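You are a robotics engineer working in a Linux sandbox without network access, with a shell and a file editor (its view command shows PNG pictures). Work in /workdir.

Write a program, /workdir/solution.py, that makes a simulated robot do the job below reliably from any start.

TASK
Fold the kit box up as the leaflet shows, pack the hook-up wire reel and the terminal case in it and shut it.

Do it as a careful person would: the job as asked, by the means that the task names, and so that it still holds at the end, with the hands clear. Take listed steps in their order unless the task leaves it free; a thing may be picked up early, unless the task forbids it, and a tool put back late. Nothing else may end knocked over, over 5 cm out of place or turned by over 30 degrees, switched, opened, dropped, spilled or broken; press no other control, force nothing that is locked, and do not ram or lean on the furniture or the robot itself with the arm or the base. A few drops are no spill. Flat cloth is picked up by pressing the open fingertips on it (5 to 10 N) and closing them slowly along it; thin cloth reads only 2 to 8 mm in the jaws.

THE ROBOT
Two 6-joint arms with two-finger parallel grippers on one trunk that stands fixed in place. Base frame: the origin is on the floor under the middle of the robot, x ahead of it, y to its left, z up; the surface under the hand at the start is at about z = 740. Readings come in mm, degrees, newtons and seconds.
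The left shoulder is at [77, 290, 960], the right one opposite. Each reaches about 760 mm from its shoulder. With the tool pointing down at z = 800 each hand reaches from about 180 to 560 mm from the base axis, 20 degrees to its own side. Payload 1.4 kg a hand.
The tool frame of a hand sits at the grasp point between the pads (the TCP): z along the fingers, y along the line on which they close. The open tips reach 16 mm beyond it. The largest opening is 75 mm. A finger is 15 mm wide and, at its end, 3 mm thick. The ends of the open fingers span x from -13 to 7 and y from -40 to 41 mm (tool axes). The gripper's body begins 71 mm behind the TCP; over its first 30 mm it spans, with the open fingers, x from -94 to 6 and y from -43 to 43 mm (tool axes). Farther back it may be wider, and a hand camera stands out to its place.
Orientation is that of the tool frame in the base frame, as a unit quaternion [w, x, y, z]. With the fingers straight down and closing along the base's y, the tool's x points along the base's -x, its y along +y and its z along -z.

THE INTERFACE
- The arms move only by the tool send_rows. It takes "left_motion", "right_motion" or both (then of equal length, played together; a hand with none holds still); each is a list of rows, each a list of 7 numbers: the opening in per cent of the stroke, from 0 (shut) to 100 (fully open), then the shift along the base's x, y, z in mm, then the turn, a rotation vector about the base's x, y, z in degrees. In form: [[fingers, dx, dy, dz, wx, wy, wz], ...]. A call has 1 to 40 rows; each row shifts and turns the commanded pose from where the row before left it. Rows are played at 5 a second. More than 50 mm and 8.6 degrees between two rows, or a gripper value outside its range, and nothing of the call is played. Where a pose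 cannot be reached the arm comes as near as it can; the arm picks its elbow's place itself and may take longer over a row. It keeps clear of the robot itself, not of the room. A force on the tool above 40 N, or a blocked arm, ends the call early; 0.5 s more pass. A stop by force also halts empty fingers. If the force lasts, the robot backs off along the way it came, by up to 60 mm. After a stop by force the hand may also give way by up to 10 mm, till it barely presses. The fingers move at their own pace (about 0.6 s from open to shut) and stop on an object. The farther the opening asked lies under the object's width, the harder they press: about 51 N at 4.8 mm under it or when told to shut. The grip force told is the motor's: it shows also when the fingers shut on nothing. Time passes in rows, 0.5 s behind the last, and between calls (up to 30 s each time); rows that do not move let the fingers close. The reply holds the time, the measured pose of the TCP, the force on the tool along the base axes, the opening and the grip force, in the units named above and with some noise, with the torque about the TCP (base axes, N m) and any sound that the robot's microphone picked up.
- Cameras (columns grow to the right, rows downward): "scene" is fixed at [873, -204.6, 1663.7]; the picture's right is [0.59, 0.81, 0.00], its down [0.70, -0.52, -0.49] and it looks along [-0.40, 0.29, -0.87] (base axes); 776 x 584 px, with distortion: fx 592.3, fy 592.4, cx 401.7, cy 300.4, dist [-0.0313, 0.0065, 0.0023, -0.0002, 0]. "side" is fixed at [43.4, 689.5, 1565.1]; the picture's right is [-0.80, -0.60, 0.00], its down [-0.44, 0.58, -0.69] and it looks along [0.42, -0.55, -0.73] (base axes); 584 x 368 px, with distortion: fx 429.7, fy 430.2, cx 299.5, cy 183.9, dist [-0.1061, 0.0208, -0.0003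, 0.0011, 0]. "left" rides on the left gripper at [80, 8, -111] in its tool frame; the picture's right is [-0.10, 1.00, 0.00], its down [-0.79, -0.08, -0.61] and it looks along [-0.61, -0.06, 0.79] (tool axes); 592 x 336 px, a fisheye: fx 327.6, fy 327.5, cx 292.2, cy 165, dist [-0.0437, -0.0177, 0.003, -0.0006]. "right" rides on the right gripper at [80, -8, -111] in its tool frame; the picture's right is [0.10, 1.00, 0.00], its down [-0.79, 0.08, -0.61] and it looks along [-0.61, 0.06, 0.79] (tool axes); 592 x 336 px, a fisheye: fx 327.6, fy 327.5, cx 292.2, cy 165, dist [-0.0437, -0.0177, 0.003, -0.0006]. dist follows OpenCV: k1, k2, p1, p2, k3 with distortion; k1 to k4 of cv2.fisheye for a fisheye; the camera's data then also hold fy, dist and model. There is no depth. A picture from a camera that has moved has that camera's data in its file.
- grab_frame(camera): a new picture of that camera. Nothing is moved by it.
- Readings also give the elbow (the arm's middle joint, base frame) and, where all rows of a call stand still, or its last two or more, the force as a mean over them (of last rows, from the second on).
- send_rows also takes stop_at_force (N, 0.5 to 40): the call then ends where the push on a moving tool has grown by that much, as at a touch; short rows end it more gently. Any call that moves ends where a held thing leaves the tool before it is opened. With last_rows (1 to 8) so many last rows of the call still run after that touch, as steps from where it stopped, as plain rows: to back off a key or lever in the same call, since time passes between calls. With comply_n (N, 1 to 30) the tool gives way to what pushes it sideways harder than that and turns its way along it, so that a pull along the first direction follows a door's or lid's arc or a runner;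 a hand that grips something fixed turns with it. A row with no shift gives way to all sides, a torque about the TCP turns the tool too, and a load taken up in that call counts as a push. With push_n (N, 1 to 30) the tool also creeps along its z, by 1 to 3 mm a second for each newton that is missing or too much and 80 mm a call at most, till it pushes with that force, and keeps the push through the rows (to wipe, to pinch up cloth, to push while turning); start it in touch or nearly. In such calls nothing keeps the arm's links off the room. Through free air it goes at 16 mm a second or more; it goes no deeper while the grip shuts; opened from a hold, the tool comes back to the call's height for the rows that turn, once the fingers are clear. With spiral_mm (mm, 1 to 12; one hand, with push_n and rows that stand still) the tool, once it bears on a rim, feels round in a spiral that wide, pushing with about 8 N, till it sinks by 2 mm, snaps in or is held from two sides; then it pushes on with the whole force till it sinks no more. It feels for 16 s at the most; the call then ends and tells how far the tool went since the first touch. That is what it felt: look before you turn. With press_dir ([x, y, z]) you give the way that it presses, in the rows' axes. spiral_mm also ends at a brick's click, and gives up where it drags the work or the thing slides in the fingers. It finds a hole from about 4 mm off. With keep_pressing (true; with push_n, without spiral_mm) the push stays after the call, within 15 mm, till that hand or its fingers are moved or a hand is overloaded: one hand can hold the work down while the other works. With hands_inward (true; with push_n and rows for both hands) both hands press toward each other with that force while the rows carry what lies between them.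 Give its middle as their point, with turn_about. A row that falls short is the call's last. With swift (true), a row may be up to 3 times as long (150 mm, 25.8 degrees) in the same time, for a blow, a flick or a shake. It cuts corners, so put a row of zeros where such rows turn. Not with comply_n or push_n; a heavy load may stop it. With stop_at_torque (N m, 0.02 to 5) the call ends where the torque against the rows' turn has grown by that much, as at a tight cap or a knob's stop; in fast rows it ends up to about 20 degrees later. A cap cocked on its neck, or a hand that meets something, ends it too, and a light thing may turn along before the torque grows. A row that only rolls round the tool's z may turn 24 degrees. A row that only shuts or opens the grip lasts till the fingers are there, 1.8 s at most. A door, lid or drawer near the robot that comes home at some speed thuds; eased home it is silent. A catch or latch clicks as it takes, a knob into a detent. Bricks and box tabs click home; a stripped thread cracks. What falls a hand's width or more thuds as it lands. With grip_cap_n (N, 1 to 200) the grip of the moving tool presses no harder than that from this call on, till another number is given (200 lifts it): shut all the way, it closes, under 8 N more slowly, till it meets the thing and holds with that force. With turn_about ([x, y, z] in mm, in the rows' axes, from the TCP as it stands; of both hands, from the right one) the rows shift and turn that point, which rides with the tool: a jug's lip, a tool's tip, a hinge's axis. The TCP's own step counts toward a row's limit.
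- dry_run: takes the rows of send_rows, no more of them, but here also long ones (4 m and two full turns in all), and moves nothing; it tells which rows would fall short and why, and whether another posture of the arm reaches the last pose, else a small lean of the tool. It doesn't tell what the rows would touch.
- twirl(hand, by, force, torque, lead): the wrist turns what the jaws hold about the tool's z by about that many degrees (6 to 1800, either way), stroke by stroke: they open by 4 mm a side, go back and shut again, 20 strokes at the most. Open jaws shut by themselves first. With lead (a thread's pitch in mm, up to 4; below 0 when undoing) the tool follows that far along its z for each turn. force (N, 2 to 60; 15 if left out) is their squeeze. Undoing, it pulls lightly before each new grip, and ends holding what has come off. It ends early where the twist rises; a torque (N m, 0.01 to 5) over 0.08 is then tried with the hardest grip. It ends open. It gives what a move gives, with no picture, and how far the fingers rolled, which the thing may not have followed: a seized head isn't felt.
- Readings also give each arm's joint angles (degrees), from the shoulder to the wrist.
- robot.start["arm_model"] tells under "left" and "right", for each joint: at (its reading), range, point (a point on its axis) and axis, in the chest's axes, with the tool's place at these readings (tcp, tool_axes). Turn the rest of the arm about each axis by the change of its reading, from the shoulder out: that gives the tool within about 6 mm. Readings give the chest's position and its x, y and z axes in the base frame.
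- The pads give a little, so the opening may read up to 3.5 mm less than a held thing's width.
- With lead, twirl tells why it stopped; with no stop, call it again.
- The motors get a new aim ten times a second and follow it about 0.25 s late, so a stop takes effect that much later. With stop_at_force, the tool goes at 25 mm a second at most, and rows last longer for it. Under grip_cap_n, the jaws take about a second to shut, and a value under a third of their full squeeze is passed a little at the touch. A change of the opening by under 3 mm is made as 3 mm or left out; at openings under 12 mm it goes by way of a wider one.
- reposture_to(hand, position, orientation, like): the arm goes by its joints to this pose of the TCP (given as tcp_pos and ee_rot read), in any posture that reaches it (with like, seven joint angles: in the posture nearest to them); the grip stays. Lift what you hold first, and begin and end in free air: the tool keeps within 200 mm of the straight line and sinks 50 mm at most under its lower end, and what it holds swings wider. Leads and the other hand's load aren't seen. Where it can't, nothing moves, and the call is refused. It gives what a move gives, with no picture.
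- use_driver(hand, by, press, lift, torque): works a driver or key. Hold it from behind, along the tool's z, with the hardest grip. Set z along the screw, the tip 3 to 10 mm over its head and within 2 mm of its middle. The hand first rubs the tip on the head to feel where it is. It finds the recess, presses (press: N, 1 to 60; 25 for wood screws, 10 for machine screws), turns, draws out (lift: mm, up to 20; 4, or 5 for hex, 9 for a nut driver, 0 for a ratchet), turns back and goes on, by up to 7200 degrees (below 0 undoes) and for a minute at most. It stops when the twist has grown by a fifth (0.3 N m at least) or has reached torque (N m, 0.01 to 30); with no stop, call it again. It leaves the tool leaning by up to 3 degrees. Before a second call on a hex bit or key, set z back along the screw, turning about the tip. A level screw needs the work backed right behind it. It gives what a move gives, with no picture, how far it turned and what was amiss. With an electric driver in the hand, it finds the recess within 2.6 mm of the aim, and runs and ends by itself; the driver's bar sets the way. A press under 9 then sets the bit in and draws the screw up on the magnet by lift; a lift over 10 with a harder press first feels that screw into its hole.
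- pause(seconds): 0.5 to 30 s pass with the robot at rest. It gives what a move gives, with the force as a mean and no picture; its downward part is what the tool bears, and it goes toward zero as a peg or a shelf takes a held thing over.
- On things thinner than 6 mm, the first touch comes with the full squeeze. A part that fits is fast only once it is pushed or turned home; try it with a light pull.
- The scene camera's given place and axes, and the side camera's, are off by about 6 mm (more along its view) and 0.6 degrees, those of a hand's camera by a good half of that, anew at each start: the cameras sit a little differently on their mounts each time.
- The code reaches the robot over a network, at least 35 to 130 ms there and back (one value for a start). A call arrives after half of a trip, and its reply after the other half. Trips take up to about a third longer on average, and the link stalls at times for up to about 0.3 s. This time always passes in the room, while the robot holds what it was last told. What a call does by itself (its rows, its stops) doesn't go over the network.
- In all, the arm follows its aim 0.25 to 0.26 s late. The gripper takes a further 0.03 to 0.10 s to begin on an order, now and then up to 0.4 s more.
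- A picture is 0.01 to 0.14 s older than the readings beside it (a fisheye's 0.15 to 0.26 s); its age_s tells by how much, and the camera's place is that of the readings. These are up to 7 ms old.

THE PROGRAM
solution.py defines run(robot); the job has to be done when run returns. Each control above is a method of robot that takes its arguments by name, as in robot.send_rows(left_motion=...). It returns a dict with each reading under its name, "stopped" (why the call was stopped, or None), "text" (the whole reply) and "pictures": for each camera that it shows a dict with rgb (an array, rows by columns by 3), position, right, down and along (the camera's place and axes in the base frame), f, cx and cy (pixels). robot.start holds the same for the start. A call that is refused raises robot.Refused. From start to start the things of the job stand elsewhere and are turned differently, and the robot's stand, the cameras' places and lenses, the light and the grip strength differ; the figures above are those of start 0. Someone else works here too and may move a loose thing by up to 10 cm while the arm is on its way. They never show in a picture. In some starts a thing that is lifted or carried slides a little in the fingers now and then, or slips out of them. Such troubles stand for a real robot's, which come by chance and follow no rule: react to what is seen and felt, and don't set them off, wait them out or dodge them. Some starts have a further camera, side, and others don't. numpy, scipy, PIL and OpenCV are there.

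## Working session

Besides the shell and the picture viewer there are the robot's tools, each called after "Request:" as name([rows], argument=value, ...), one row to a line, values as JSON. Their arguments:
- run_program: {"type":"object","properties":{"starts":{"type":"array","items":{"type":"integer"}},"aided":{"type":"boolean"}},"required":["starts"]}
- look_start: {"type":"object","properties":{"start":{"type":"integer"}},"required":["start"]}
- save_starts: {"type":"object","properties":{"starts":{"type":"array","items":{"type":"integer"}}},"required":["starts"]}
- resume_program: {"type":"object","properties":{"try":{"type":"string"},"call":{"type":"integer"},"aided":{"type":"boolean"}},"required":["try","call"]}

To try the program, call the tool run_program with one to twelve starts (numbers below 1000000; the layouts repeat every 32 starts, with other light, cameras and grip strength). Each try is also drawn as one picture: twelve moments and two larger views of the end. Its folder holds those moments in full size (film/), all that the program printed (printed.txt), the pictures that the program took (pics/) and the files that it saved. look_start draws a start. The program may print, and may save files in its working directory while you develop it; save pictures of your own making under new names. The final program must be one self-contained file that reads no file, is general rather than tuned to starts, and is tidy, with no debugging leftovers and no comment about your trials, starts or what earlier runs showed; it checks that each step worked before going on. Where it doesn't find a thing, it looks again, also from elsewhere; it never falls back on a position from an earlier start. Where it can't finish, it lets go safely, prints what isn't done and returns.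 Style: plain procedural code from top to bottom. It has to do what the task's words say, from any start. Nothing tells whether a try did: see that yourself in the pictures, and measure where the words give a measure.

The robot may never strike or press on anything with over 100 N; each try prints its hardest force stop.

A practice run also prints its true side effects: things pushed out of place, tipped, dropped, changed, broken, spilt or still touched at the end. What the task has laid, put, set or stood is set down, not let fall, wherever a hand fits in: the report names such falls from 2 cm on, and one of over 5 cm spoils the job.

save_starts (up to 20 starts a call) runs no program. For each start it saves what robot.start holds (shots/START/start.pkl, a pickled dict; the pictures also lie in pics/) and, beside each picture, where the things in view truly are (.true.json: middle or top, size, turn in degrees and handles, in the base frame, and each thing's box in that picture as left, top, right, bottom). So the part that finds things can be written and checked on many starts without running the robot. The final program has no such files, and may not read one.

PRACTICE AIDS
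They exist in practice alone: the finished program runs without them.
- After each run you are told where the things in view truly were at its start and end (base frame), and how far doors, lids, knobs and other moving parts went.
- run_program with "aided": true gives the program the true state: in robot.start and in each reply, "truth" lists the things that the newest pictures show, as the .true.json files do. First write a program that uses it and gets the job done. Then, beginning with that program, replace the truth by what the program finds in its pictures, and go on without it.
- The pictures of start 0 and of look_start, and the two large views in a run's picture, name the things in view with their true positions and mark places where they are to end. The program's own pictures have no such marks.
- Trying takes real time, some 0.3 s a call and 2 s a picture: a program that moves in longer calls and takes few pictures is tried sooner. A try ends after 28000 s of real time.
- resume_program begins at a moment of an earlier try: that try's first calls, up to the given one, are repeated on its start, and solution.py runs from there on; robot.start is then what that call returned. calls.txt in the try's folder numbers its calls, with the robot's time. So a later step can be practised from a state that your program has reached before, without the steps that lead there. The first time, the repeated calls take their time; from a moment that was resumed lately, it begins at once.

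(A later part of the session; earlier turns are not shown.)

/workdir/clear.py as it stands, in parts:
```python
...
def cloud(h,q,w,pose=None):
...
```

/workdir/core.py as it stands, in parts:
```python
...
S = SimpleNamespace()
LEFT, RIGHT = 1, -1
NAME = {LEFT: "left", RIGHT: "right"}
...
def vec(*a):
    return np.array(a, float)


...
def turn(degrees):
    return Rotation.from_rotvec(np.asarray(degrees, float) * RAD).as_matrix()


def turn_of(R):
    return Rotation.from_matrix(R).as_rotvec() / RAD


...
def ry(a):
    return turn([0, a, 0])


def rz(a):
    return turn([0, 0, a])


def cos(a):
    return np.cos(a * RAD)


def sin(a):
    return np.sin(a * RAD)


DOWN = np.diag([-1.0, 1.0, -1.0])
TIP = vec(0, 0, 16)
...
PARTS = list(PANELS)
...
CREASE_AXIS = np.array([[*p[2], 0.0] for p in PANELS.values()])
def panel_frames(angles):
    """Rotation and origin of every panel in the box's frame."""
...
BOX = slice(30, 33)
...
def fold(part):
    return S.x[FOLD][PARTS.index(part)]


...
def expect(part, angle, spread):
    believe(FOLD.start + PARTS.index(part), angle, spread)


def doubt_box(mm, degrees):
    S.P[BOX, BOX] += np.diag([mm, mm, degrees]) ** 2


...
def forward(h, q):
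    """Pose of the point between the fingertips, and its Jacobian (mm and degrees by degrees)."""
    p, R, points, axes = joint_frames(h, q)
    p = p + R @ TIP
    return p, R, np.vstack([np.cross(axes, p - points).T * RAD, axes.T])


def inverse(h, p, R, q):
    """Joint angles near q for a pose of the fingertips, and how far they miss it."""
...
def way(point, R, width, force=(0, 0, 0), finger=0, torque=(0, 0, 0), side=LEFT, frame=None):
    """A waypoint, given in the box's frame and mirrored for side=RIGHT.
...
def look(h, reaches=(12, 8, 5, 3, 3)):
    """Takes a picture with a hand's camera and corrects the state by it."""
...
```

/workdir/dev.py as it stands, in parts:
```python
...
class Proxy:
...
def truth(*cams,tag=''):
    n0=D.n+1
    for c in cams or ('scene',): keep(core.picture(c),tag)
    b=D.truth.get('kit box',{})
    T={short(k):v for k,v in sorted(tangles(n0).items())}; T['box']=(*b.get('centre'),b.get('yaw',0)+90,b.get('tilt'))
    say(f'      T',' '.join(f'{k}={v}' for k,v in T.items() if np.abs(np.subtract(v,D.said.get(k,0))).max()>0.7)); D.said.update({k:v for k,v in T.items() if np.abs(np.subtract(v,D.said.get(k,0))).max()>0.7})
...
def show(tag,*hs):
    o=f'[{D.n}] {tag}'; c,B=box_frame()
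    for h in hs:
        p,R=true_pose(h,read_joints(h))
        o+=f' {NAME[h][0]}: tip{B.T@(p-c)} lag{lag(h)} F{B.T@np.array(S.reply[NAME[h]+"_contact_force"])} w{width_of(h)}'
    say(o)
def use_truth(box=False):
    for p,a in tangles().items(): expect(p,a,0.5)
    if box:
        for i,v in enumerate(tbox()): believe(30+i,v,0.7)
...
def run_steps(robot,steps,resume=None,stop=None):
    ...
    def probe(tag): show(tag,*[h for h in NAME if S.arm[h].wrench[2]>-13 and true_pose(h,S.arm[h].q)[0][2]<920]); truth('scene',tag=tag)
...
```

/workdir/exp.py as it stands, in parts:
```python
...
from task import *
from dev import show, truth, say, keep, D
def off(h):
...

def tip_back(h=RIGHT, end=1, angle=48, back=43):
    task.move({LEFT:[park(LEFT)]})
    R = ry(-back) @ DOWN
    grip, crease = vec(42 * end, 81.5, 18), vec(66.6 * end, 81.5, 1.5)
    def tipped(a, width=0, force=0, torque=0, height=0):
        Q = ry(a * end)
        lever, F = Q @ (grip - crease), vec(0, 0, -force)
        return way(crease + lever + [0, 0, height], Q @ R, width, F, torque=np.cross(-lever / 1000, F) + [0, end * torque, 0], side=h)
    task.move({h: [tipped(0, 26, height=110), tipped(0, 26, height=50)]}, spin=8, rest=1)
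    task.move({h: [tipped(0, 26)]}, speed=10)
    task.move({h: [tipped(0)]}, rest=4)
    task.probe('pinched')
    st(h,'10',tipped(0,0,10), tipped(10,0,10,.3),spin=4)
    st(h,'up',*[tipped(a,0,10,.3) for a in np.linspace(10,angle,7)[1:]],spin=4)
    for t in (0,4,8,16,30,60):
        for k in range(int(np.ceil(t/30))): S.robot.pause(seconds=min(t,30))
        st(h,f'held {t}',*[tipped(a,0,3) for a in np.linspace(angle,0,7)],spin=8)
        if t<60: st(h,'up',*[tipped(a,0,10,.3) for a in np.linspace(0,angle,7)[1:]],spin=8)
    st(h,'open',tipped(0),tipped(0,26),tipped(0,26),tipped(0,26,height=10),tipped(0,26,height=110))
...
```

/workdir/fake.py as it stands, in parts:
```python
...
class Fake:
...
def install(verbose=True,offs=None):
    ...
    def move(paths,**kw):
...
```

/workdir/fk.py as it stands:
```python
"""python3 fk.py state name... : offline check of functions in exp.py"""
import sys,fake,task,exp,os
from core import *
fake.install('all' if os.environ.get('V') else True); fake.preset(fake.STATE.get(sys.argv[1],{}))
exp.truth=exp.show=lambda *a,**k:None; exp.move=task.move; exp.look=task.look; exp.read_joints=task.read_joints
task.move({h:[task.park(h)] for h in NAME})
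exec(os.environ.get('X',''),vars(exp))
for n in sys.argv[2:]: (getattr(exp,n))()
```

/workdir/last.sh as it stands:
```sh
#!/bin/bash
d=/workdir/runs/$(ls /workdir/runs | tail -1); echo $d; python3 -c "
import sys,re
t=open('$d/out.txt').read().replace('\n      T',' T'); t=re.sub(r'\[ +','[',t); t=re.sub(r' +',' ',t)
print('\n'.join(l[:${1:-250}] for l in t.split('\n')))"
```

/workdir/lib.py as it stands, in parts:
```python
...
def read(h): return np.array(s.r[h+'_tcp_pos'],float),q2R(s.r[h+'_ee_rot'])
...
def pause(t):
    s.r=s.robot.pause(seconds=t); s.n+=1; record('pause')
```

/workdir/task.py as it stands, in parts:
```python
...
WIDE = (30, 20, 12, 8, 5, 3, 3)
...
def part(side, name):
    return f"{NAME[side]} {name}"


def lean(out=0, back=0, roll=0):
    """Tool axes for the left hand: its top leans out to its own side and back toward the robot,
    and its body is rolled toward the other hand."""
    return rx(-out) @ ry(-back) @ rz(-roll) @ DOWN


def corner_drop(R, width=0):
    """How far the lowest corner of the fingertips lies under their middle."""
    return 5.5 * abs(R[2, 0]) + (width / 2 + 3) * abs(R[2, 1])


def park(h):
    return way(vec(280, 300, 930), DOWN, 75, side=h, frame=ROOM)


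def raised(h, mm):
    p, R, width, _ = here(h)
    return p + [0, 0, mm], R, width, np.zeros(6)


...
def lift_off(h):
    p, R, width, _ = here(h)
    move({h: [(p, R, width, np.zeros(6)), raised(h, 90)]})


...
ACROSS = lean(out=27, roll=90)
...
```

```bash
cd /workdir && cp exp.py old/exp4.py && python3 - <<'E'
s=open('exp.py').read()
s=s[:s.index('def tip_back')]
s+='''
def on_lid(h, name, spot, R, wall, lid, tab, width, force=(0, 0, 0), bend=0, tilt=0, off=0, finger=0):
    """A waypoint that rides on a wing or the flap; spot and R are given for the flat blank's left half."""
    k, angles = PARTS.index(name), np.zeros(len(PARTS))
    angles[[PARTS.index("back wall"), PARTS.index("lid"), k]] = wall, lid, tab
    Rs, ts = panel_frames(angles)
    R = Rs[k] @ ry(90) @ R
    return way(ts[k] + Rs[k] @ spot - off * R[:, 2], R, width, force, finger, bend * Rs[k] @ CREASE_AXIS[k] - [0, tilt, 0], side=h)

def on_wing(h, wall, lid, wing, width, out=25, **load):
    return on_lid(h, "left lid wing", vec(196, 105 - (out > 40) * 6, 0), lean(out=out, roll=90), wall, lid, wing, width, **load)

def at_side(h, width, height=0, down=0):
    return way(vec(-15, 81.5, 24 + height), lean(back=15), width, (0, 0, -down), side=h)

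def raise_back():
    h = RIGHT
    task.move({h: [park(h)], -h: [at_side(-h, 26, 100)]}, spin=8)
    task.move({-h: [at_side(-h, 26, 45)]}, rest=1); task.look(-h)
    task.move({-h: [at_side(-h, 26)]}, speed=10)
    task.move({-h: [at_side(-h, 0)]}, rest=4)
    lifted = at_side(-h, 0, 15)
    S.x[BOX] = 410, 0, 0
    task.move({-h: [lifted, at_side(-h, 0, 48)]}, speed=10, rest=1)
    task.probe('lifted')
    def hook(wall, push, width=45, off=0, height=0):
        slope = wall + 3 * push
        R = rz(np.interp(slope, [0, 45, 90], [30, 20, 0])) @ lean(out=np.interp(slope, [0, 45, 90], [120, 85, 55]), roll=90)
        p, *rest = on_lid(h, "left lid wing", vec(200, 117, -1.5), R, wall, 3 * push, 2 * push, width, push * vec(-sin(slope), 0, cos(slope)), off=off - 18, finger=1)
        return (p + [0, 0, height], *rest)
    task.move({h: [hook(0, 0, off=40, height=110), hook(0, 0, off=35, height=48)]}, spin=8)
    task.move({h: [hook(0, 0, height=36)]}, speed=10, rest=1)
    task.probe('under')
    task.move({h: [hook(5, 1.5, height=26), hook(14, 2.6)], -h: [at_side(-h, 0, 26), at_side(-h, 0)]}, speed=6)
    task.move({-h: [at_side(-h, 0, down=10)]}, rest=1)
    task.probe('down')
    for w in (45, 70, 90):
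        task.move({h: [hook(w - 14, 2), hook(w - 7, 2), hook(w, 2)]}, speed=12, rest=1)
        task.probe(str(w))
    task.move({h: [on_wing(h, 90, 2, 0, 10, 55, finger=1, force=(-2, 0, 0)), on_wing(h, 90, 2, 0, 0, 55, force=(-1, 0, -2))]}, rest=4)
    task.probe('pinched')
    task.move({-h: [at_side(-h, 0), at_side(-h, 26), at_side(-h, 26), at_side(-h, 26, 10), way(vec(-50, 130, 150), lean(out=15, back=15), 50)]}, rest=1)
    expect("back wall", 88, 3); expect("lid", 2, 3); doubt_box(3, 2)
    task.look(-h, WIDE); task.probe('held')

def fold_flap():
    h = LEFT
    def flap(wall, angle, width=0, **load):
        return on_lid(h, "lid flap", vec(250, 38, 0), lean(out=50, roll=90), wall, 0, angle, width, **load)
    def wing(wall, **load):
        return on_wing(-h, wall, 0, 0, 0, 55, force=(0, 0, -2), **load)
    task.move({h: [way(vec(20, 150, 260), lean(out=50, roll=90), 50), flap(90, 0, 50, off=55)]}, spin=8)
    task.move({h: [flap(90, 0, 50)]}, speed=12)
    task.move({h: [flap(90, 0)]}, rest=4)
    task.probe('flap pinched')
    for a in (30, 60, 90):
        task.move({h: [flap(90 - (a - 15) / 9, a - 15, bend=0.22), flap(90 - a / 9, a, bend=0.22)], -h: [wing(90 - (a - 15) / 9), wing(90 - a / 9)]}, spin=5, rest=1)
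        task.probe(str(a))
    S.robot.pause(seconds=6)
    task.move({h: [flap(85, 70), flap(90, 50)], -h: [wing(85), wing(90)]}, spin=5)
    task.move({h: [flap(90, 50, 30), flap(90, 50, 30), flap(90, 50, 30, off=60)]}, speed=15, rest=1)
    expect("lid flap", 50, 5)
    task.probe('free')

def pinch_wing(h, wall, lid, wing):
    task.move({h: [on_wing(h, wall, lid, wing, 50, off=130)]}, spin=8)
    task.move({h: [on_wing(h, wall, lid, wing, 50, off=60)]})
    task.move({h: [on_wing(h, wall, lid, wing, 50)]}, speed=12)
    task.move({h: [on_wing(h, wall, lid, wing, 0)]}, rest=4)

def both(tag, *stages, **k):
    task.move({h: [on_wing(h, *s[:4], **(s[4] if len(s) > 4 else {})) for s in stages] for h in NAME}, **{'speed': 10, 'spin': 5, 'rest': 1, **k})
    task.probe(tag)

def fold_wings():
    pinch_wing(LEFT, 90, 0, 0)
    task.move({RIGHT: [on_wing(RIGHT, 90, 0, 0, 50, 55), on_wing(RIGHT, 90, 0, 0, 50, 55)]})
    task.move({RIGHT: [on_wing(RIGHT, 90, 0, 0, 50)]}, rest=1)
    task.move({RIGHT: [on_wing(RIGHT, 90, 0, 0, 0)]}, rest=4)
    task.probe('both')
    push = dict(force=(1, 0, -4), tilt=0.1)
    both('a', (80, 15, 0, 0, push), (70, 35, 0, 0, push))
    both('b', (62, 55, 0, 0, push), (55, 75, 0, 0, push))
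    S.robot.pause(seconds=6)
    both('c', (55, 60, 0, 0), (55, 42, 0, 0))
    load = dict(force=(0, 0, -1.5), bend=0.16)
    both('50', *[(55, 45, a, 0, load) for a in (15, 30, 50)])
    both('95', *[(55, 45, a, 0, load) for a in (65, 80, 95)])
    both('back', *[(55, 42, a, 0) for a in (80, 65, 48)])
    both('free', (55, 42, 48, 40), (55, 42, 48, 40), (55, 42, 48, 40, dict(off=40)), (55, 42, 48, 40, dict(off=120)), speed=15)
'''
open('exp.py','w').write(s)
E
X="S.x[BOX]=346,3,0" V=1 python3 fk.py raise_back raise_back fold_flap fold_wings
```

```text
<module>:6 gap (187, 'w5', 'w5') lim (18, 'r', 4) low (277, 'body') box (226, 'body', 'front wall') plat (148, 'finger')
raise_back:117 gap (269, 'w5', 'finger') lim (24, 'l', 4) low (206, 'cam') box (155, 'cam', 'left side') plat (134, 'cam')
raise_back:118 gap (268, 'w5', 'finger') lim (49, 'l', 4) low (151, 'cam') box (100, 'cam', 'left side') plat (86, 'cam')
raise_back:119 gap (269, 'w5', 'finger') lim (56, 'l', 3) low (106, 'cam') box (55, 'cam', 'left side') plat (63, 'cam')
raise_back:120 gap (273, 'w5', 'finger') lim (56, 'l', 3) low (106, 'cam') box (55, 'cam', 'left side') plat (63, 'cam')
raise_back:123 gap (268, 'w5', 'finger') lim (51, 'l', 4) low (121, 'cam') box (71, 'body', 'left side') plat (77, 'cam')
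raise_back:130 gap (185, 'body', 'finger') lim (26, 'r', 4) low (74, 'body') box (79, 'cam', 'right back ear') plat (181, 'finger')
raise_back:131 gap (200, 'body', 'cam') lim (43, 'r', 5) low (47, 'body') box (54, 'cam', 'right back ear') plat (265, 'fore')
raise_back:133 gap (176, 'body', 'finger') lim (53, 'l', 4) low (106, 'cam') box (56, 'cam', 'left side') plat (128, 'cam')
raise_back:134 gap (181, 'body', 'finger') lim (60, 'l', 4) low (105, 'body') box (54, 'body', 'left side') plat (111, 'cam')
raise_back:137 gap (136, 'w5', 'finger') lim (22, 'r', 5) low (49, 'cam') box (95, 'cam', 'right back ear') plat (278, 'fore')
raise_back:137 gap (118, 'w5', 'finger') lim (22, 'r', 5) low (72, 'cam') box (108, 'body', 'right back ear') plat (288, 'finger')
raise_back:137 gap (120, 'w5', 'finger') lim (30, 'r', 5) low (101, 'cam') box (116, 'body', 'right back ear') plat (235, 'finger')
raise_back:139 gap (140, 'w5', 'finger') lim (35, 'r', 5) low (118, 'cam') box (126, 'body', 'right back ear') plat (276, 'body')
raise_back:141 gap (137, 'w5', 'body') lim (50, 'l', 4) low (106, 'cam') box (55, 'body', 'left side') plat (122, 'cam')
fold_flap:151 gap (193, 'finger', 'body') lim (15, 'l', 4) low (221, 'cam') box (86, 'body', 'lid flap') plat (185, 'cam')
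fold_flap:152 gap (145, 'finger', 'finger') lim (32, 'l', 4) low (185, 'cam') box (42, 'body', 'lid flap') plat (297, 'finger')
fold_flap:153 gap (145, 'finger', 'finger') lim (42, 'l', 5) low (185, 'cam') box (42, 'body', 'lid flap') plat (306, 'body')
fold_flap:156 gap (149, 'finger', 'finger') lim (35, 'r', 5) low (117, 'cam') box (51, 'body', 'right lid wing') plat (281, 'body')
fold_flap:156 gap (145, 'finger', 'finger') lim (34, 'r', 5) low (116, 'cam') box (51, 'body', 'right lid wing') plat (299, 'body')
fold_flap:156 gap (144, 'finger', 'finger') lim (27, 'r', 4) low (114, 'cam') box (52, 'body', 'right lid wing') plat (291, 'fore')
fold_flap:159 gap (137, 'finger', 'finger') lim (31, 'r', 4) low (115, 'cam') box (49, 'body', 'right lid wing') plat (285, 'body')
fold_flap:160 gap (142, 'finger', 'finger') lim (34, 'l', 3) low (180, 'cam') box (53, 'cam', 'left lid wing') plat (214, 'body')
pinch_wing:165 gap (209, 'finger', 'body') lim (0, 'l', 4) low (221, 'cam') box (97, 'body', 'lid flap') plat (246, 'body')
pinch_wing:166 gap (199, 'body', 'body') lim (7, 'l', 4) low (247, 'cam') box (91, 'body', 'lid') plat (303, 'finger')
pinch_wing:167 gap (169, 'body', 'body') lim (21, 'l', 4) low (192, 'cam') box (38, 'body', 'lid flap') plat (287, 'finger')
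pinch_wing:168 gap (169, 'body', 'body') lim (30, 'l', 4) low (192, 'cam') box (38, 'body', 'lid flap') plat (295, 'body')
fold_wings:176 gap (169, 'body', 'body') lim (35, 'r', 5) low (118, 'cam') box (49, 'body', 'right lid wing') plat (287, 'finger')
fold_wings:177 gap (108, 'body', 'body') lim (30, 'r', 4) low (144, 'cam') box (38, 'body', 'lid flap') plat (288, 'finger')
fold_wings:178 gap (108, 'body', 'body') lim (30, 'r', 4) low (192, 'cam') box (38, 'body', 'lid flap') plat (298, 'body')
both:171 gap (111, 'body', 'body') lim (35, 'r', 4) low (185, 'cam') box (30, 'body', 'lid flap') plat (265, 'body')
both:171 gap (118, 'body', 'body') lim (39, 'r', 3) low (133, 'body') box (27, 'body', 'lid flap') plat (177, 'body')
both:171 gap (116, 'body', 'body') lim (40, 'r', 4) low (141, 'body') box (23, 'body', 'lid flap') plat (197, 'body')
both:171 gap (65, 'body', 'body') lim (45, 'r', 4) low (161, 'cam') box (15, 'body', 'lid flap') plat (214, 'cam')
both:171 gap (12, 'w5', 'w5') lim (63, 'r', 4) low (154, 'cam') box (9, 'body', 'lid flap') plat (173, 'cam')
both:171 gap (34, 'w5', 'w5') lim (64, 'r', 4) low (156, 'cam') box (9, 'body', 'lid flap') plat (185, 'cam')
both:171 gap (66, 'body', 'body') lim (45, 'r', 4) low (169, 'cam') box (15, 'body', 'lid flap') plat (234, 'cam')
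```

```bash
cd /workdir && cat > m2.py <<'E'
import fake,task,clear,exp
from task import *
fake.install()
def sol(h,p,R):
    arm=S.arm[h]; q=q0=arm.q.copy(); p0,R0,_=forward(h,q0)
    for t in np.linspace(0,1,8)[1:]:
        q,m=inverse(h,p0+(p-p0)*t,turn(turn_of(R@R0.T)*t)@R0,q)
    return q,(np.minimum(q-arm.range[:,0],arm.range[:,1]-q).min() if m<2 else -99)
for X in (410,450,490):
  S.x[BOX]=X,0,0
  for be in (20,25):
   for tw in (88,93):
    o=''
    for wall,lid in ((55,45),(65,45),(75,45),(85,45),(90,52)):
        C={}
        for h in NAME:
            q,m=sol(h,*exp.on_wing(h,wall,lid,tw,3,be)[:2]); C[h]=clear.cloud(h,q,3)
        o+=f' {m:3.0f} {clear.gap(C[1],C[-1])}'
    print(X,be,tw,o)
E
python3 m2.py
```

```text
410 20 88   59 (33, 'w5', 'w5')  62 (32, 'w5', 'w5')  47 (32, 'w5', 'w5')  35 (35, 'w5', 'w5')  26 (46, 'w5', 'w5')
410 20 93   58 (23, 'w5', 'w5')  63 (22, 'w5', 'w5')  48 (22, 'w5', 'w5')  36 (25, 'w5', 'w5')  27 (36, 'w5', 'w5')
410 25 88   67 (35, 'w5', 'w5')  56 (35, 'w5', 'w5')  42 (36, 'w5', 'w5')  31 (41, 'w5', 'w5')  13 (56, 'w5', 'w5')
410 25 93   65 (22, 'w5', 'w5')  57 (21, 'w5', 'w5')  44 (23, 'w5', 'w5')  33 (27, 'w5', 'w5')  16 (43, 'w5', 'w5')
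450 20 88   56 (37, 'w5', 'w5')  68 (37, 'w5', 'w5')  55 (38, 'w5', 'w5')  42 (42, 'w5', 'w5')  28 (53, 'w5', 'w5')
450 20 93   54 (28, 'w5', 'w5')  66 (27, 'w5', 'w5')  56 (28, 'w5', 'w5')  43 (32, 'w5', 'w5')  30 (43, 'w5', 'w5')
450 25 88   64 (39, 'w5', 'w5')  64 (40, 'w5', 'w5')  50 (42, 'w5', 'w5')  38 (48, 'w5', 'w5')  15 (62, 'w5', 'w5')
450 25 93   62 (26, 'w5', 'w5')  63 (27, 'w5', 'w5')  51 (29, 'w5', 'w5')  39 (34, 'w5', 'w5')  17 (49, 'w5', 'w5')
490 20 88   51 (41, 'w5', 'w5')  70 (41, 'w5', 'w5')  63 (43, 'w5', 'w5')  49 (47, 'w5', 'w5')  30 (57, 'w5', 'w5')
490 20 93   49 (32, 'w5', 'w5')  68 (31, 'w5', 'w5')  62 (33, 'w5', 'w5')  50 (37, 'w5', 'w5')  32 (48, 'w5', 'w5')
490 25 88   60 (43, 'w5', 'w5')  67 (44, 'w5', 'w5')  58 (47, 'w5', 'w5')  45 (52, 'w5', 'w5')  18 (65, 'w5', 'w5')
490 25 93   58 (30, 'w5', 'w5')  65 (31, 'w5', 'w5')  59 (34, 'w5', 'w5')  47 (39, 'w5', 'w5')  20 (53, 'w5', 'w5')
```

```bash
cd /workdir && python3 - <<'E'
s=open('exp.py').read()
s=s.replace('''def on_wing(h, wall, lid, wing, width, out=25, **load):
    return on_lid(h, "left lid wing", vec(196, 105 - (out > 40) * 6, 0), lean(out=out, roll=90), wall, lid, wing, width, **load)''','''def on_wing(h, wall, lid, wing, width, **load):
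    return on_lid(h, "left lid wing", vec(190, 99, 0), lean(out=52, roll=90), wall, lid, wing, width, **load)''')
s=s.replace(", 10, 55, finger",", 10, finger").replace("0, 0, 55, force","0, 0, force").replace("[120, 85, 55]","[120, 85, 52]")
s=s[:s.index('def pinch_wing')]
s+='''
def fold_wings():
    h = LEFT
    task.move({h: [on_wing(h, 90, 0, 0, 50, off=110), on_wing(h, 90, 0, 0, 50, off=55)]}, spin=8)
    task.move({h: [on_wing(h, 90, 0, 0, 50)]}, speed=12)
    task.move({h: [on_wing(h, 90, 0, 0, 0)]}, rest=4)
    task.probe('both')
    for stages in (((80, 15), (70, 35)), ((62, 55), (55, 78))):
        task.move({h: [on_wing(h, *s, 0, 0, force=(1, 0, -4), tilt=0.1) for s in stages] for h in NAME}, speed=10, spin=5, rest=1)
        task.probe(str(stages[-1]))
    S.robot.pause(seconds=6)
    task.move({h: [on_wing(h, 55, a, 0, 0) for a in (60, 42)] for h in NAME}, speed=10, spin=5)
    for h in (RIGHT, LEFT):
        task.move({h: [on_wing(h, 55, 42, a, 0, force=(0, 0, -1.5), bend=0.16) for a in np.linspace(0, 103, 8)[1:]]}, spin=5, rest=1)
        task.probe('twisted')
        S.robot.pause(seconds=6)
        task.move({h: [on_wing(h, 55, 42, a, 0) for a in (88, 73, 58)]}, spin=6)
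    task.move({h: [on_wing(h, 55, 42, 58, 36, off=d) for d in (0, 0, 0, 45, 110)] for h in NAME}, speed=15, rest=1)
    for p, a in (("back wall", 52), ("lid", 42), ("left lid wing", 58), ("right lid wing", 58)): expect(p, a, 6)
    doubt_box(5, 3)
    task.probe('free')
    for h in NAME: task.look(h, WIDE)

def on_wing_face(h, wall, lid, wing, push=0, down=0, gap=0):
    k, angles = PARTS.index("left lid wing"), np.zeros(len(PARTS))
    angles[[PARTS.index("back wall"), PARTS.index("lid"), k]] = wall, lid, wing
    Rs, ts = panel_frames(angles)
    return way(ts[k] + Rs[k] @ vec(204, 106, -1.5) + [0, 3 + gap + 5 * cos(wing), 0], lean(out=24, back=10), 0, (-0.45 * down, -push, -down), side=h)

def tuck_wings():
    wall, lid = fold("back wall"), fold("lid")
    w = {h: fold(part(h, "lid wing")) for h in NAME}
    task.move({h: [on_wing_face(h, wall, lid, w[h], gap=60), on_wing_face(h, wall, lid, w[h], gap=12)] for h in NAME}, spin=8, rest=1)
    task.probe('beside')
    for stage in ([(wall, lid, 60, 1), (wall, lid, 75, 3), (wall, lid, 90, 4.5), (wall, lid, 100, 5.3)],
                  [(60, 50, 100, 5.3, 1.2)], [(70, 56, 100, 5.3, 1.3)], [(78, 60, 100, 5.3, 1.3)], [(86, 67, 98, 5.3, 1.4)]):
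        task.move({h: [on_wing_face(h, *s) for s in stage] for h in NAME}, speed=6, rest=1)
        task.probe(str(stage[-1]))
    task.move({h: [on_wing_face(h, 86, 67, 90), on_wing_face(h, 86, 67, 90, gap=25)] for h in NAME}, speed=10, rest=1)
    task.probe('free')
    task.move({h: [raised(h, 70)] for h in NAME})
'''
open('exp.py','w').write(s)
E
X="S.x[BOX]=346,3,0" python3 fk.py raise_back raise_back fold_flap fold_wings tuck_wings
cat > solution.py <<'E'
import sys; sys.path.insert(0,'/workdir')
from dev import *
import task, exp
hook(task)
def fixb(): truth('scene'); use_truth(True)
def run(robot):
    run_steps(robot,[fixb,exp.raise_back,exp.fold_flap,exp.fold_wings],resume=('034_start0','near','fixb'))
E
```

```text
(no output)
```

Request:
resume_program(try="034_start0", call=239, aided=true)

```text
start 0: the program ran to its end; ended at 483 s after 61 calls; force stops 0; side effects: none; picture: runs/037_start0/film.png
truly, at the start (base frame, mm): kit box middle [400.0, -46.0, 741.0], turned -103.0 degrees; hook-up wire reel middle [387.0, -248.0, 749.0], turned -128.0 degrees; kit box inside top [401.0, -46.0, 743.0], turned -103.0 degrees; terminal case middle [378.0, 189.0, 749.0], turned -97.0 degrees; kit box right front ear middle [287.0, -129.0, 741.0], turned to -0.0 degrees (shut 90.0, open 0.0); kit box left front ear middle [333.0, 77.0, 741.0], turned to -0.0 degrees (shut 90.0, open 0.0); kit box right side middle [377.0, -149.0, 741.0], turned to -0.0 degrees (shut 90.0, open 0.0); kit box front wall middle [311.0, -26.0, 741.0], turned to -0.0 degrees (shut 90.0, open 0.0); kit box wall top middle [284.0, -20.0, 741.0], turned to -0.0 degrees (shut 90.0, open 0.0); kit box inner wall middle [258.0, -14.0, 741.0], turned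 to 0.0 degrees (shut 90.0, open 0.0); kit box left side middle [423.0, 57.0, 741.0], turned to -0.0 degrees (shut 90.0, open 0.0); kit box right back ear middle [465.0, -169.0, 741.0], turned to 0.0 degrees (shut 90.0, open 0.0); kit box back wall middle [488.0, -66.0, 741.0], turned to -0.0 degrees (shut 90.0, open 0.0); kit box left back ear middle [511.0, 37.0, 741.0], turned to 0.0 degrees (shut 90.0, open 0.0); kit box right lid wing middle [554.0, -178.0, 741.0], turned to 0.0 degrees (shut 90.0, open 0.0); kit box lid middle [572.0, -84.0, 741.0], turned to -0.0 degrees (shut 90.0, open 0.0)
truly, at the end (base frame, mm): kit box middle [396.0, -12.0, 741.0], turned -91.0 degrees; hook-up wire reel middle [387.0, -248.0, 749.0], turned -128.0 degrees; kit box inside top [398.0, -12.0, 743.0], turned -91.0 degrees; terminal case middle [378.0, 189.0, 749.0], turned -97.0 degrees; kit box left lid wing middle [482.0, 76.0, 837.0], turned to 48.4 degrees (shut 90.0, open 0.0); kit box right lid wing middle [480.0, -102.0, 837.0], turned to 49.9 degrees (shut 90.0, open 0.0); kit box lid flap middle [475.0, -13.0, 908.0], turned to 52.0 degrees (shut 90.0, open 0.0); kit box left side middle [397.0, 69.0, 766.0], turned to 91.4 degrees (shut 90.0, open 0.0); kit box right side middle [395.0, -94.0, 766.0], turned to 89.2 degrees (shut 90.0, open 0.0); kit box right front ear middle [332.0, -64.0, 766.0], turned to 89.6 degrees (shut 90.0, open 0.0); kit box left front ear middle [333.0, 40.0, 765.0], turned to 89.6 degrees (shut 90.0, open 0.0); kit box wall top middle [333.0, -11.0, 790.0], turned to 90.3 degrees (shut 90.0, open 0.0); kit box left back ear middle [461.0, 41.0, 765.0], turned to 87.8 degrees (shut 90.0, open 0.0); kit box right back ear middle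 [461.0, -68.0, 766.0], turned to 85.5 degrees (shut 90.0, open 0.0); kit box lid middle [495.0, -13.0, 835.0], turned to 50.9 degrees (shut 90.0, open 0.0); kit box inner wall middle [336.0, -11.0, 766.0], turned to 88.9 degrees (shut 90.0, open 0.0)
truly, parts that move: kit box right front ear turns from 90 (shut) to 0 (open) degrees: -0 at the start, -0 to 89.6 on the way, 89.6 at the end; kit box left front ear turns from 90 (shut) to 0 (open) degrees: -0 at the start, -0 to 89.6 on the way, 89.6 at the end; kit box right side turns from 90 (shut) to 0 (open) degrees: -0 at the start, -0 to 89.2 on the way, 89.2 at the end; kit box front wall turns from 90 (shut) to 0 (open) degrees: -0 at the start, -0 to 89.4 on the way, 89.4 at the end; kit box wall top turns from 90 (shut) to 0 (open) degrees: -0 at the start, -0 to 90.4 on the way, 90.3 at the end; kit box inner wall turns from 90 (shut) to 0 (open) degrees: 0 at the start, 0 to 88.9 on the way, 88.9 at the end; kit box left side turns from 90 (shut) to 0 (open) degrees: -0 at the start, -0 to 91.5 on the way, 91.4 at the end; kit box right back ear turns from 90 (shut) to 0 (open) degrees: 0 at the start, 0 to 89.1 on the way, 85.5 at the end
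```

```bash
cd /workdir && ./last.sh 330
```

```text
/workdir/runs/037_start0
 T fw=89.4 iw=88.8 lbe=83.7 ls=89.2 rbe=84.7 rfe=89.6 rs=89.2 wt=90.4 box=(346.0, 2.0, 742.0, 0.0, 0)
== checkpoint fixb call 240 t=374.1 cpu=1
[243] look l 117/223 box [346. 2.3 0.1] err [-0. 0.3 0.1] 
[246] lifted l: tip[-14. 84.2 56.7] lag[1. 2.7 -15.3] F[-1.4 1.1 0. ] w2.2 T ls=90.3 box=(410.0, 3.0, 788.0, 0.0, 1)
[249] under l: tip[-13.7 84.1 56.8] lag[1.3 2.6 -15.2] F[-1.7 1. -0.6] w2.2 r: tip[211.9 -87.5 45. ] lag[2.9 4.8 -2.7] F[-2.5 -0.9 2.2] w44.0 T 
[252] down l: tip[-11.1 81.4 8.5] lag[3.9 -0.1 -15.5] F[0.1 -0.5 11.1] w2.2 r: tip[195.8 -85.3 60.8] lag[4.3 5.2 2.6] F[0.3 0.3 -1.8] w44.0 T bw=11.8 ls=91.3 l=9.3 rlw=3.6 box=(413.0, 1.0, 744.0, 0.0, 2)
[254] 45 l: tip[-11.4 81.2 8.4] lag[3.6 -0.3 -15.6] F[0.8 0.4 10.5] w2.2 r: tip[145.1 -90.7 107.3] lag[4.9 1.6 -2.2] F[1.6 -0.6 -1.9] w44.3 T bw=38.0 lbe=86.8 l=12.2 rlw=5.0 box=(413.0, 1.0, 743.0, -1.0, 1)
[256] 70 l: tip[-11.5 80.9 8.3] lag[3.5 -0.6 -15.7] F[0.8 -0.3 11.5] w2.2 r: tip[80.8 -93.5 123.3] lag[-0.8 3.8 -3.1] F[3.3 -1. -0.7] w44.0 T bw=67.8 lbe=88.6 l=9.9 rbe=87.9 box=(412.0, 1.0, 743.0, -1.0, 1)
[258] 90 l: tip[-11.8 79.9 8.2] lag[3.2 -1.6 -15.8] F[2.7 -0.4 11.6] w2.2 r: tip[44.4 -98.2 119.8] lag[8.3 3.1 -1.2] F[4.6 -0.8 0.2] w44.3 T bw=84.2 lbe=89.3 l=5.9 lf=-5.7 rbe=89.1 rlw=8.2 box=(408.0, -1.0, 744.0, -3.0, 2)
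[260] !! ['the left forearm leant on something, up to 5 N']
[260] pinched l: tip[-12.3 80.1 8.1] lag[2.7 -1.4 -15.9] F[-0.1 -0.6 12.4] w2.2 r: tip[66.2 -98.6 120.8] lag[2.2 0.4 -4. ] F[-1.3 -0.1 1.5] w2.2 T bw=81.5 l=9.0 lf=-4.4 rlw=-2.3 box=(407.0, -1.0, 743.0, -3.0, 1)
[263] look l 87/260 box [408.1 -2.9 -3.5] err [1.1 -2.9 0.5] ls=89~0/91.5 rbe=85~0/88.9 bw=86~2/81.6 l=1~2/8.7 rlw=0~0/-2.4 lf=0~0/-4.4
[263] held l: tip[-52.4 130.7 138.6] lag[3.8 0.9 -11.4] F[1. -0.7 0.1] w49.9 r: tip[72.9 -91.3 120.6] lag[1.3 0.5 -4.2] F[-2.2 -0.2 1.3] w2.2 T box=(407.0, 0.0, 743.0, -4.0, 1)
== checkpoint raise_back call 264 t=406.4 cpu=1
[267] flap pinched r: tip[70.4 -90.9 120.2] lag[-1.2 0.9 -4.7] F[-0.9 -0.6 2.5] w2.2 T lf=0.1 box=(402.0, 0.0, 743.0, -3.0, 1)
[269] 30 r: tip[78.7 -90.8 119.3] lag[4.9 8.2 -5.4] F[-4. 0.9 0.4] w2.2 T bw=78.3 l=11.3 lf=27.7 rlw=0.3 box=(406.0, 0.0, 743.0, -1.0, 1)
[271] 60 l: tip[82.5 41.2 169.1] lag[6. 3.2 -9.6] F[0.3 1.3 3.2] w7.1 r: tip[87.8 -91. 117.3] lag[6.9 8. -6.8] F[0.6 0.3 0.6] w2.2 T bw=74.1 l=12.2 lf=65.0 box=(407.0, -1.0, 742.0, -1.0, 0)
[273] 90 l: tip[89.8 39.4 170.8] lag[5.7 1.4 -1.2] F[1.6 -0.2 1.7] w2.2 r: tip[90.4 -92.9 115.2] lag[2.4 6.1 -7.8] F[-3. -0.3 0. ] w2.2 T bw=72.5 l=8.1 lf=91.9 rbe=88.3 box=(404.0, 0.0, 742.0, -3.0, 0)
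[277] free r: tip[67.6 -95.9 117.1] lag[1. 3.1 -7.8] F[1.3 -0.2 0.2] w2.2 T bw=79.1 l=9.4 lf=53.2 box=(397.0, 0.0, 742.0, -3.0, 0)
== checkpoint fold_flap call 278 t=431.3 cpu=2
[281] both l: tip[67.4 99.5 110.6] lag[0.8 0.5 -14.3] F[-0.5 0.8 2.6] w2.2 r: tip[67.7 -95.8 117.1] lag[1.1 3.2 -7.8] F[2. -0.8 0.2] w2.2 T bw=78.2 llw=1.0 l=10.8 box=(398.0, 1.0, 742.0, -4.0, 0)
[283] (70, 35) l: tip[66.2 100.4 103.8] lag[2.7 1.4 -15.6] F[1.3 -0.1 1.9] w2.2 r: tip[65.2 -95.6 110.8] lag[1.8 3.4 -8.7] F[1. 0.7 0.8] w2.2 T bw=59.9 lbe=88.5 l=44.3 rbe=87.3 rlw=-0.7 box=(398.0, 1.0, 742.0, -4.0, 1)
[285] (55, 78) l: tip[48.1 100.1 82.6] lag[5.5 1.1 -13.3] F[1.1 -0.2 4. ] w2.2 r: tip[43.2 -96.2 87.2] lag[0.6 2.8 -8.8] F[-0.7 0.7 1.7] w2.2 T bw=45.5 l=87.4 rbe=85.8 rlw=-1.8 box=(397.0, 2.0, 741.0, -5.0, 0)
[289] twisted l: tip[95.7 116.2 100.8] lag[10.8 17.2 -14.9] F[5.6 3.5 0.1] w2.5 r: tip[53.3 -51.5 104.6] lag[-10.3 20.5 -8.4] F[-8.4 -4.7 1.3] w2.5 T bw=43.6 llw=14.0 l=50.2 lf=52.0 rlw=87.0 box=(401.0, 41.0, 743.0, -13.0, 1)
[293] twisted l: tip[55.6 48.7 97.1] lag[-8. -23.3 -16. ] F[-9.7 3.4 3. ] w2.8 r: tip[78.1 -111.5 106.6] lag[11.7 -22.9 -6.8] F[7.8 -4. -0.2] w2.2 T bw=40.8 lbe=87.8 llw=84.8 l=53.0 lf=49.5 rlw=74.3 box=(395.0, -52.0, 744.0, 6.0, 2)
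[297] free l: tip[-11.5 136.4 160.6] lag[3.4 1.8 -11.1] F[1.9 -1.1 0.5] w36.0 r: tip[-11.8 -129. 173.2] lag[3. 5.6 1.6] F[0.6 -1. 0.2] w36.0 T llw=48.4 l=50.9 lf=52.0 rlw=49.9 box=(396.0, -12.0, 741.0, -1.0, 0)
[299] look l 51/173 box [407.4 -11.6 -4. ] err [11.4 0.4 -3. ] lbe=84~0/87.8 rbe=89~0/85.5 bw=51~3/? l=44~4/50.9 llw=58~6/48.4 rlw=58~6/49.9 lf=51~4/52.0
[300] look r 11/138 box [406.5 -11.6 -3.5] err [10.5 0.4 -2.5] bw=54~1/? lf=54~3/52.0
== checkpoint fold_wings call 300 t=482.3 cpu=3
```

View /workdir/runs/037_start0/film.png

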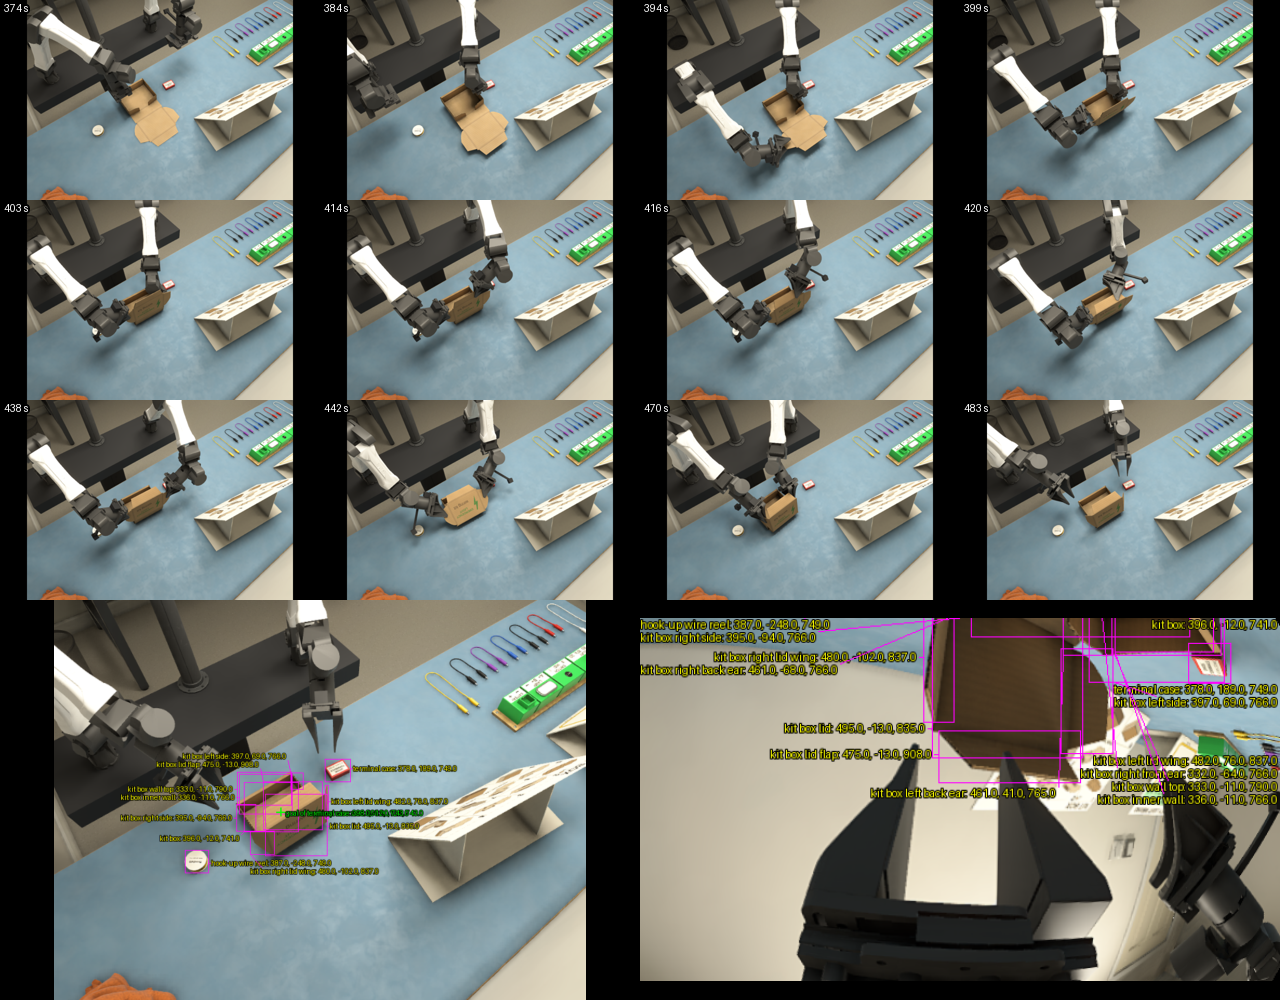

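```bash
cd /workdir
cat >> exp.py <<'E'

def resync(h):
    p, R = S.arm[h].sent
    x, y, z, w = Rotation.from_matrix(R).as_quat()
    S.reply = S.robot.reposture_to(hand=NAME[h], position=(p - R @ TIP).tolist(), orientation=[w, x, y, z], like=S.reply[NAME[h] + "_joint angles"])
def sync():
    for h in NAME:
        resync(h); show('sync', h)
    truth('scene', 'side', 'left', 'right'); task.use_truth(True)

def tuck_flap():
    h = LEFT
    def press(rise, force=0, height=0):
        R = lean(out=28, back=10)
        return way(vec(66.6 - 25 * cos(rise), 40, 51 + 25 * sin(rise) + corner_drop(R) + 2 + height), R, 0, (-0.35 * force, 0, -force), side=-h)
    def cup(u, z, push=0, down=0):
        R = ry(-6) @ ACROSS
        return way(vec(u, 30, z), R, 72, (push, 0, -down), finger=-1, side=h)
    task.move({-h: [press(27, height=60), press(27, height=12)], h: [cup(-100, 170), cup(-100, 150)]}, spin=8)
    task.move({-h: [press(27), press(27, 9)]}, speed=5, rest=1)
    task.probe('pressed')
    task.move({h: [cup(-100, 115), cup(-96, 84)]}, speed=12, rest=1); task.probe('cup')
    for stage in ([(-80, 78, 1), (-68, 73, 3.5, 1), (-58, 70, 5, 2)], [(-52, 66, 5.5, 3)], [(-52, 62, 5.5, 4)], [(-53, 58, 5.5, 5)], [(-62, 54, 0, 5)]):
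        task.move({h: [cup(*s) for s in stage]}, speed=4, rest=1)
        task.probe(str(stage[-1]))
    task.move({h: [cup(-66, 56), cup(-66, 130)]}, rest=1); task.probe('off')
    lift_off(-h); task.move({-h: [park(-h)]})
    def tip(z, down=0):
        return way(vec(-45, 0, z), DOWN, 0, (0, 0, -down), side=h)
    task.move({h: [tip(130), tip(85)]}, spin=8, rest=1); task.probe('before')
    task.move({h: [tip(52, 3), tip(51, 10)]}, speed=4, rest=2); task.probe('pressed')
    task.move({h: [tip(52), tip(130)]}, rest=2); task.probe('end')
    S.robot.pause(seconds=20); truth('scene', 'side', 'left')
E
sed -i 's/^from dev import show, truth, say, keep, D/from dev import show, truth, say, keep, D, use_truth/; s/task.use_truth/use_truth/' exp.py
X="S.x[BOX]=396,0,0; [expect(p,a,1) for p,a in (('back wall',86),('lid',67),('left lid wing',90),('right lid wing',90),('lid flap',52))]" V=1 python3 fk.py raise_back tuck_flap 2>&1 | head -14
cat > solution.py <<'E'
import sys; sys.path.insert(0,'/workdir')
from dev import *
import task, exp
hook(task)
def run(robot):
    run_steps(robot,[exp.sync,exp.tuck_wings],resume=('037_start0','fold_wings','sync'))
E
```

```text
<module>:6 gap (187, 'w5', 'w5') lim (18, 'r', 4) low (277, 'body') box (226, 'body', 'front wall') plat (148, 'finger')
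tuck_flap:223 gap (73, 'finger', 'body') lim (23, 'l', 4) low (211, 'cam') box (79, 'body', 'left lid wing') plat (140, 'finger')
tuck_flap:224 gap (77, 'finger', 'body') lim (57, 'r', 4) low (119, 'body') box (24, 'cam', 'right lid wing') plat (151, 'cam')
tuck_flap:226 gap (76, 'finger', 'body') lim (56, 'l', 3) low (145, 'cam') box (39, 'body', 'left lid wing') plat (132, 'finger')
tuck_flap:228 gap (70, 'body', 'w4') lim (59, 'l', 3) low (131, 'cam') box (29, 'body', 'left lid wing') plat (146, 'finger')
tuck_flap:228 gap (68, 'body', 'w4') lim (65, 'l', 6) low (127, 'cam') box (24, 'body', 'left lid wing') plat (210, 'finger')
tuck_flap:228 gap (65, 'body', 'body') lim (65, 'l', 3) low (123, 'cam') box (23, 'body', 'left lid wing') plat (203, 'finger')
tuck_flap:228 gap (62, 'body', 'body') lim (64, 'l', 3) low (119, 'cam') box (20, 'body', 'left lid wing') plat (198, 'finger')
tuck_flap:228 gap (60, 'body', 'body') lim (60, 'l', 3) low (114, 'cam') box (19, 'body', 'left lid wing') plat (154, 'finger')
tuck_flap:230 gap (62, 'body', 'body') lim (53, 'l', 4) low (116, 'cam') box (20, 'body', 'left lid wing') plat (157, 'finger')
lift_off:86 gap (32, 'body', 'body') lim (46, 'r', 4) low (120, 'body') box (25, 'cam', 'right lid wing') plat (162, 'cam')
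tuck_flap:231 gap (49, 'body', 'body') lim (20, 'r', 4) low (217, 'body') box (108, 'cam', 'right lid wing') plat (145, 'finger')
tuck_flap:234 gap (199, 'body', 'finger') lim (18, 'l', 4) low (172, 'body') box (63, 'body', 'left lid wing') plat (155, 'cam')
tuck_flap:235 gap (201, 'w5', 'body') lim (28, 'l', 4) low (136, 'body') box (30, 'body', 'lid') plat (120, 'cam')
```

Request:
resume_program(try="037_start0", call=300, aided=true)

```text
start 0: the program ran to its end; ended at 501 s after 21 calls; force stops 0; side effects: none; picture: runs/038_start0/film.png
truly, at the start (base frame, mm): kit box middle [400.0, -46.0, 741.0], turned -103.0 degrees; hook-up wire reel middle [387.0, -248.0, 749.0], turned -128.0 degrees; kit box inside top [401.0, -46.0, 743.0], turned -103.0 degrees; terminal case middle [378.0, 189.0, 749.0], turned -97.0 degrees; kit box right front ear middle [287.0, -129.0, 741.0], turned to -0.0 degrees (shut 90.0, open 0.0); kit box left front ear middle [333.0, 77.0, 741.0], turned to -0.0 degrees (shut 90.0, open 0.0); kit box right side middle [377.0, -149.0, 741.0], turned to -0.0 degrees (shut 90.0, open 0.0); kit box front wall middle [311.0, -26.0, 741.0], turned to -0.0 degrees (shut 90.0, open 0.0); kit box wall top middle [284.0, -20.0, 741.0], turned to -0.0 degrees (shut 90.0, open 0.0); kit box inner wall middle [258.0, -14.0, 741.0], turned to 0.0 degrees (shut 90.0, open 0.0); kit box left side middle [423.0, 57.0, 741.0], turned to -0.0 degrees (shut 90.0, open 0.0); kit box right back ear middle [465.0, -169.0, 741.0], turned to 0.0 degrees (shut 90.0, open 0.0); kit box back wall middle [488.0, -66.0, 741.0], turned to -0.0 degrees (shut 90.0, open 0.0); kit box left back ear middle [511.0, 37.0, 741.0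], turned to 0.0 degrees (shut 90.0, open 0.0); kit box right lid wing middle [554.0, -178.0, 741.0], turned to 0.0 degrees (shut 90.0, open 0.0); kit box lid middle [572.0, -84.0, 741.0], turned to -0.0 degrees (shut 90.0, open 0.0)
truly, at the end (base frame, mm): kit box middle [379.0, -79.0, 741.0], turned -32.0 degrees; hook-up wire reel middle [387.0, -248.0, 749.0], turned -128.0 degrees; kit box inside top [379.0, -78.0, 743.0], turned -32.0 degrees; terminal case middle [378.0, 189.0, 749.0], turned -97.0 degrees; kit box left lid wing middle [347.0, 39.0, 838.0], turned to 48.3 degrees (shut 90.0, open 0.0); kit box wall top middle [345.0, -133.0, 790.0], turned to 90.3 degrees (shut 90.0, open 0.0); kit box lid flap middle [419.0, -14.0, 908.0], turned to 51.4 degrees (shut 90.0, open 0.0); kit box inner wall middle [347.0, -130.0, 766.0], turned to 88.9 degrees (shut 90.0, open 0.0); kit box lid middle [430.0, 3.0, 836.0], turned to 51.2 degrees (shut 90.0, open 0.0); kit box front wall middle [343.0, -136.0, 766.0], turned to 89.4 degrees (shut 90.0, open 0.0); kit box left front ear middle [301.0, -106.0, 765.0], turned to 89.6 degrees (shut 90.0, open 0.0); kit box right side middle [448.0, -122.0, 766.0], turned to 89.2 degrees (shut 90.0, open 0.0); kit box right lid wing middle [492.0, -55.0, 837.0], turned to 67.9 degrees (shut 90.0, open 0.0); kit box left back ear middle [366.0, 4.0, 765.0], turned to 87.8 degrees (shut 90.0, open 0.0); kit box left side middle [310.0, -37.0, 766.0], turned to 91.3 degrees (shut 90.0, open 0.0); kit box right back ear middle [460.0, -53.0, 766.0], turned to 85.6 degrees (shut 90.0, open 0.0)
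truly, parts that move: kit box right front ear turns from 90 (shut) to 0 (open) degrees: -0 at the start, -0 to 89.6 on the way, 89.6 at the end; kit box left front ear turns from 90 (shut) to 0 (open) degrees: -0 at the start, -0 to 89.6 on the way, 89.6 at the end; kit box right side turns from 90 (shut) to 0 (open) degrees: -0 at the start, -0 to 89.2 on the way, 89.2 at the end; kit box front wall turns from 90 (shut) to 0 (open) degrees: -0 at the start, -0 to 89.4 on the way, 89.4 at the end; kit box wall top turns from 90 (shut) to 0 (open) degrees: -0 at the start, -0 to 90.4 on the way, 90.3 at the end; kit box inner wall turns from 90 (shut) to 0 (open) degrees: 0 at the start, 0 to 88.9 on the way, 88.9 at the end; kit box left side turns from 90 (shut) to 0 (open) degrees: -0 at the start, -0 to 91.5 on the way, 91.3 at the end; kit box right back ear turns from 90 (shut) to 0 (open) degrees: 0 at the start, 0 to 89.1 on the way, 85.6 at the end
```

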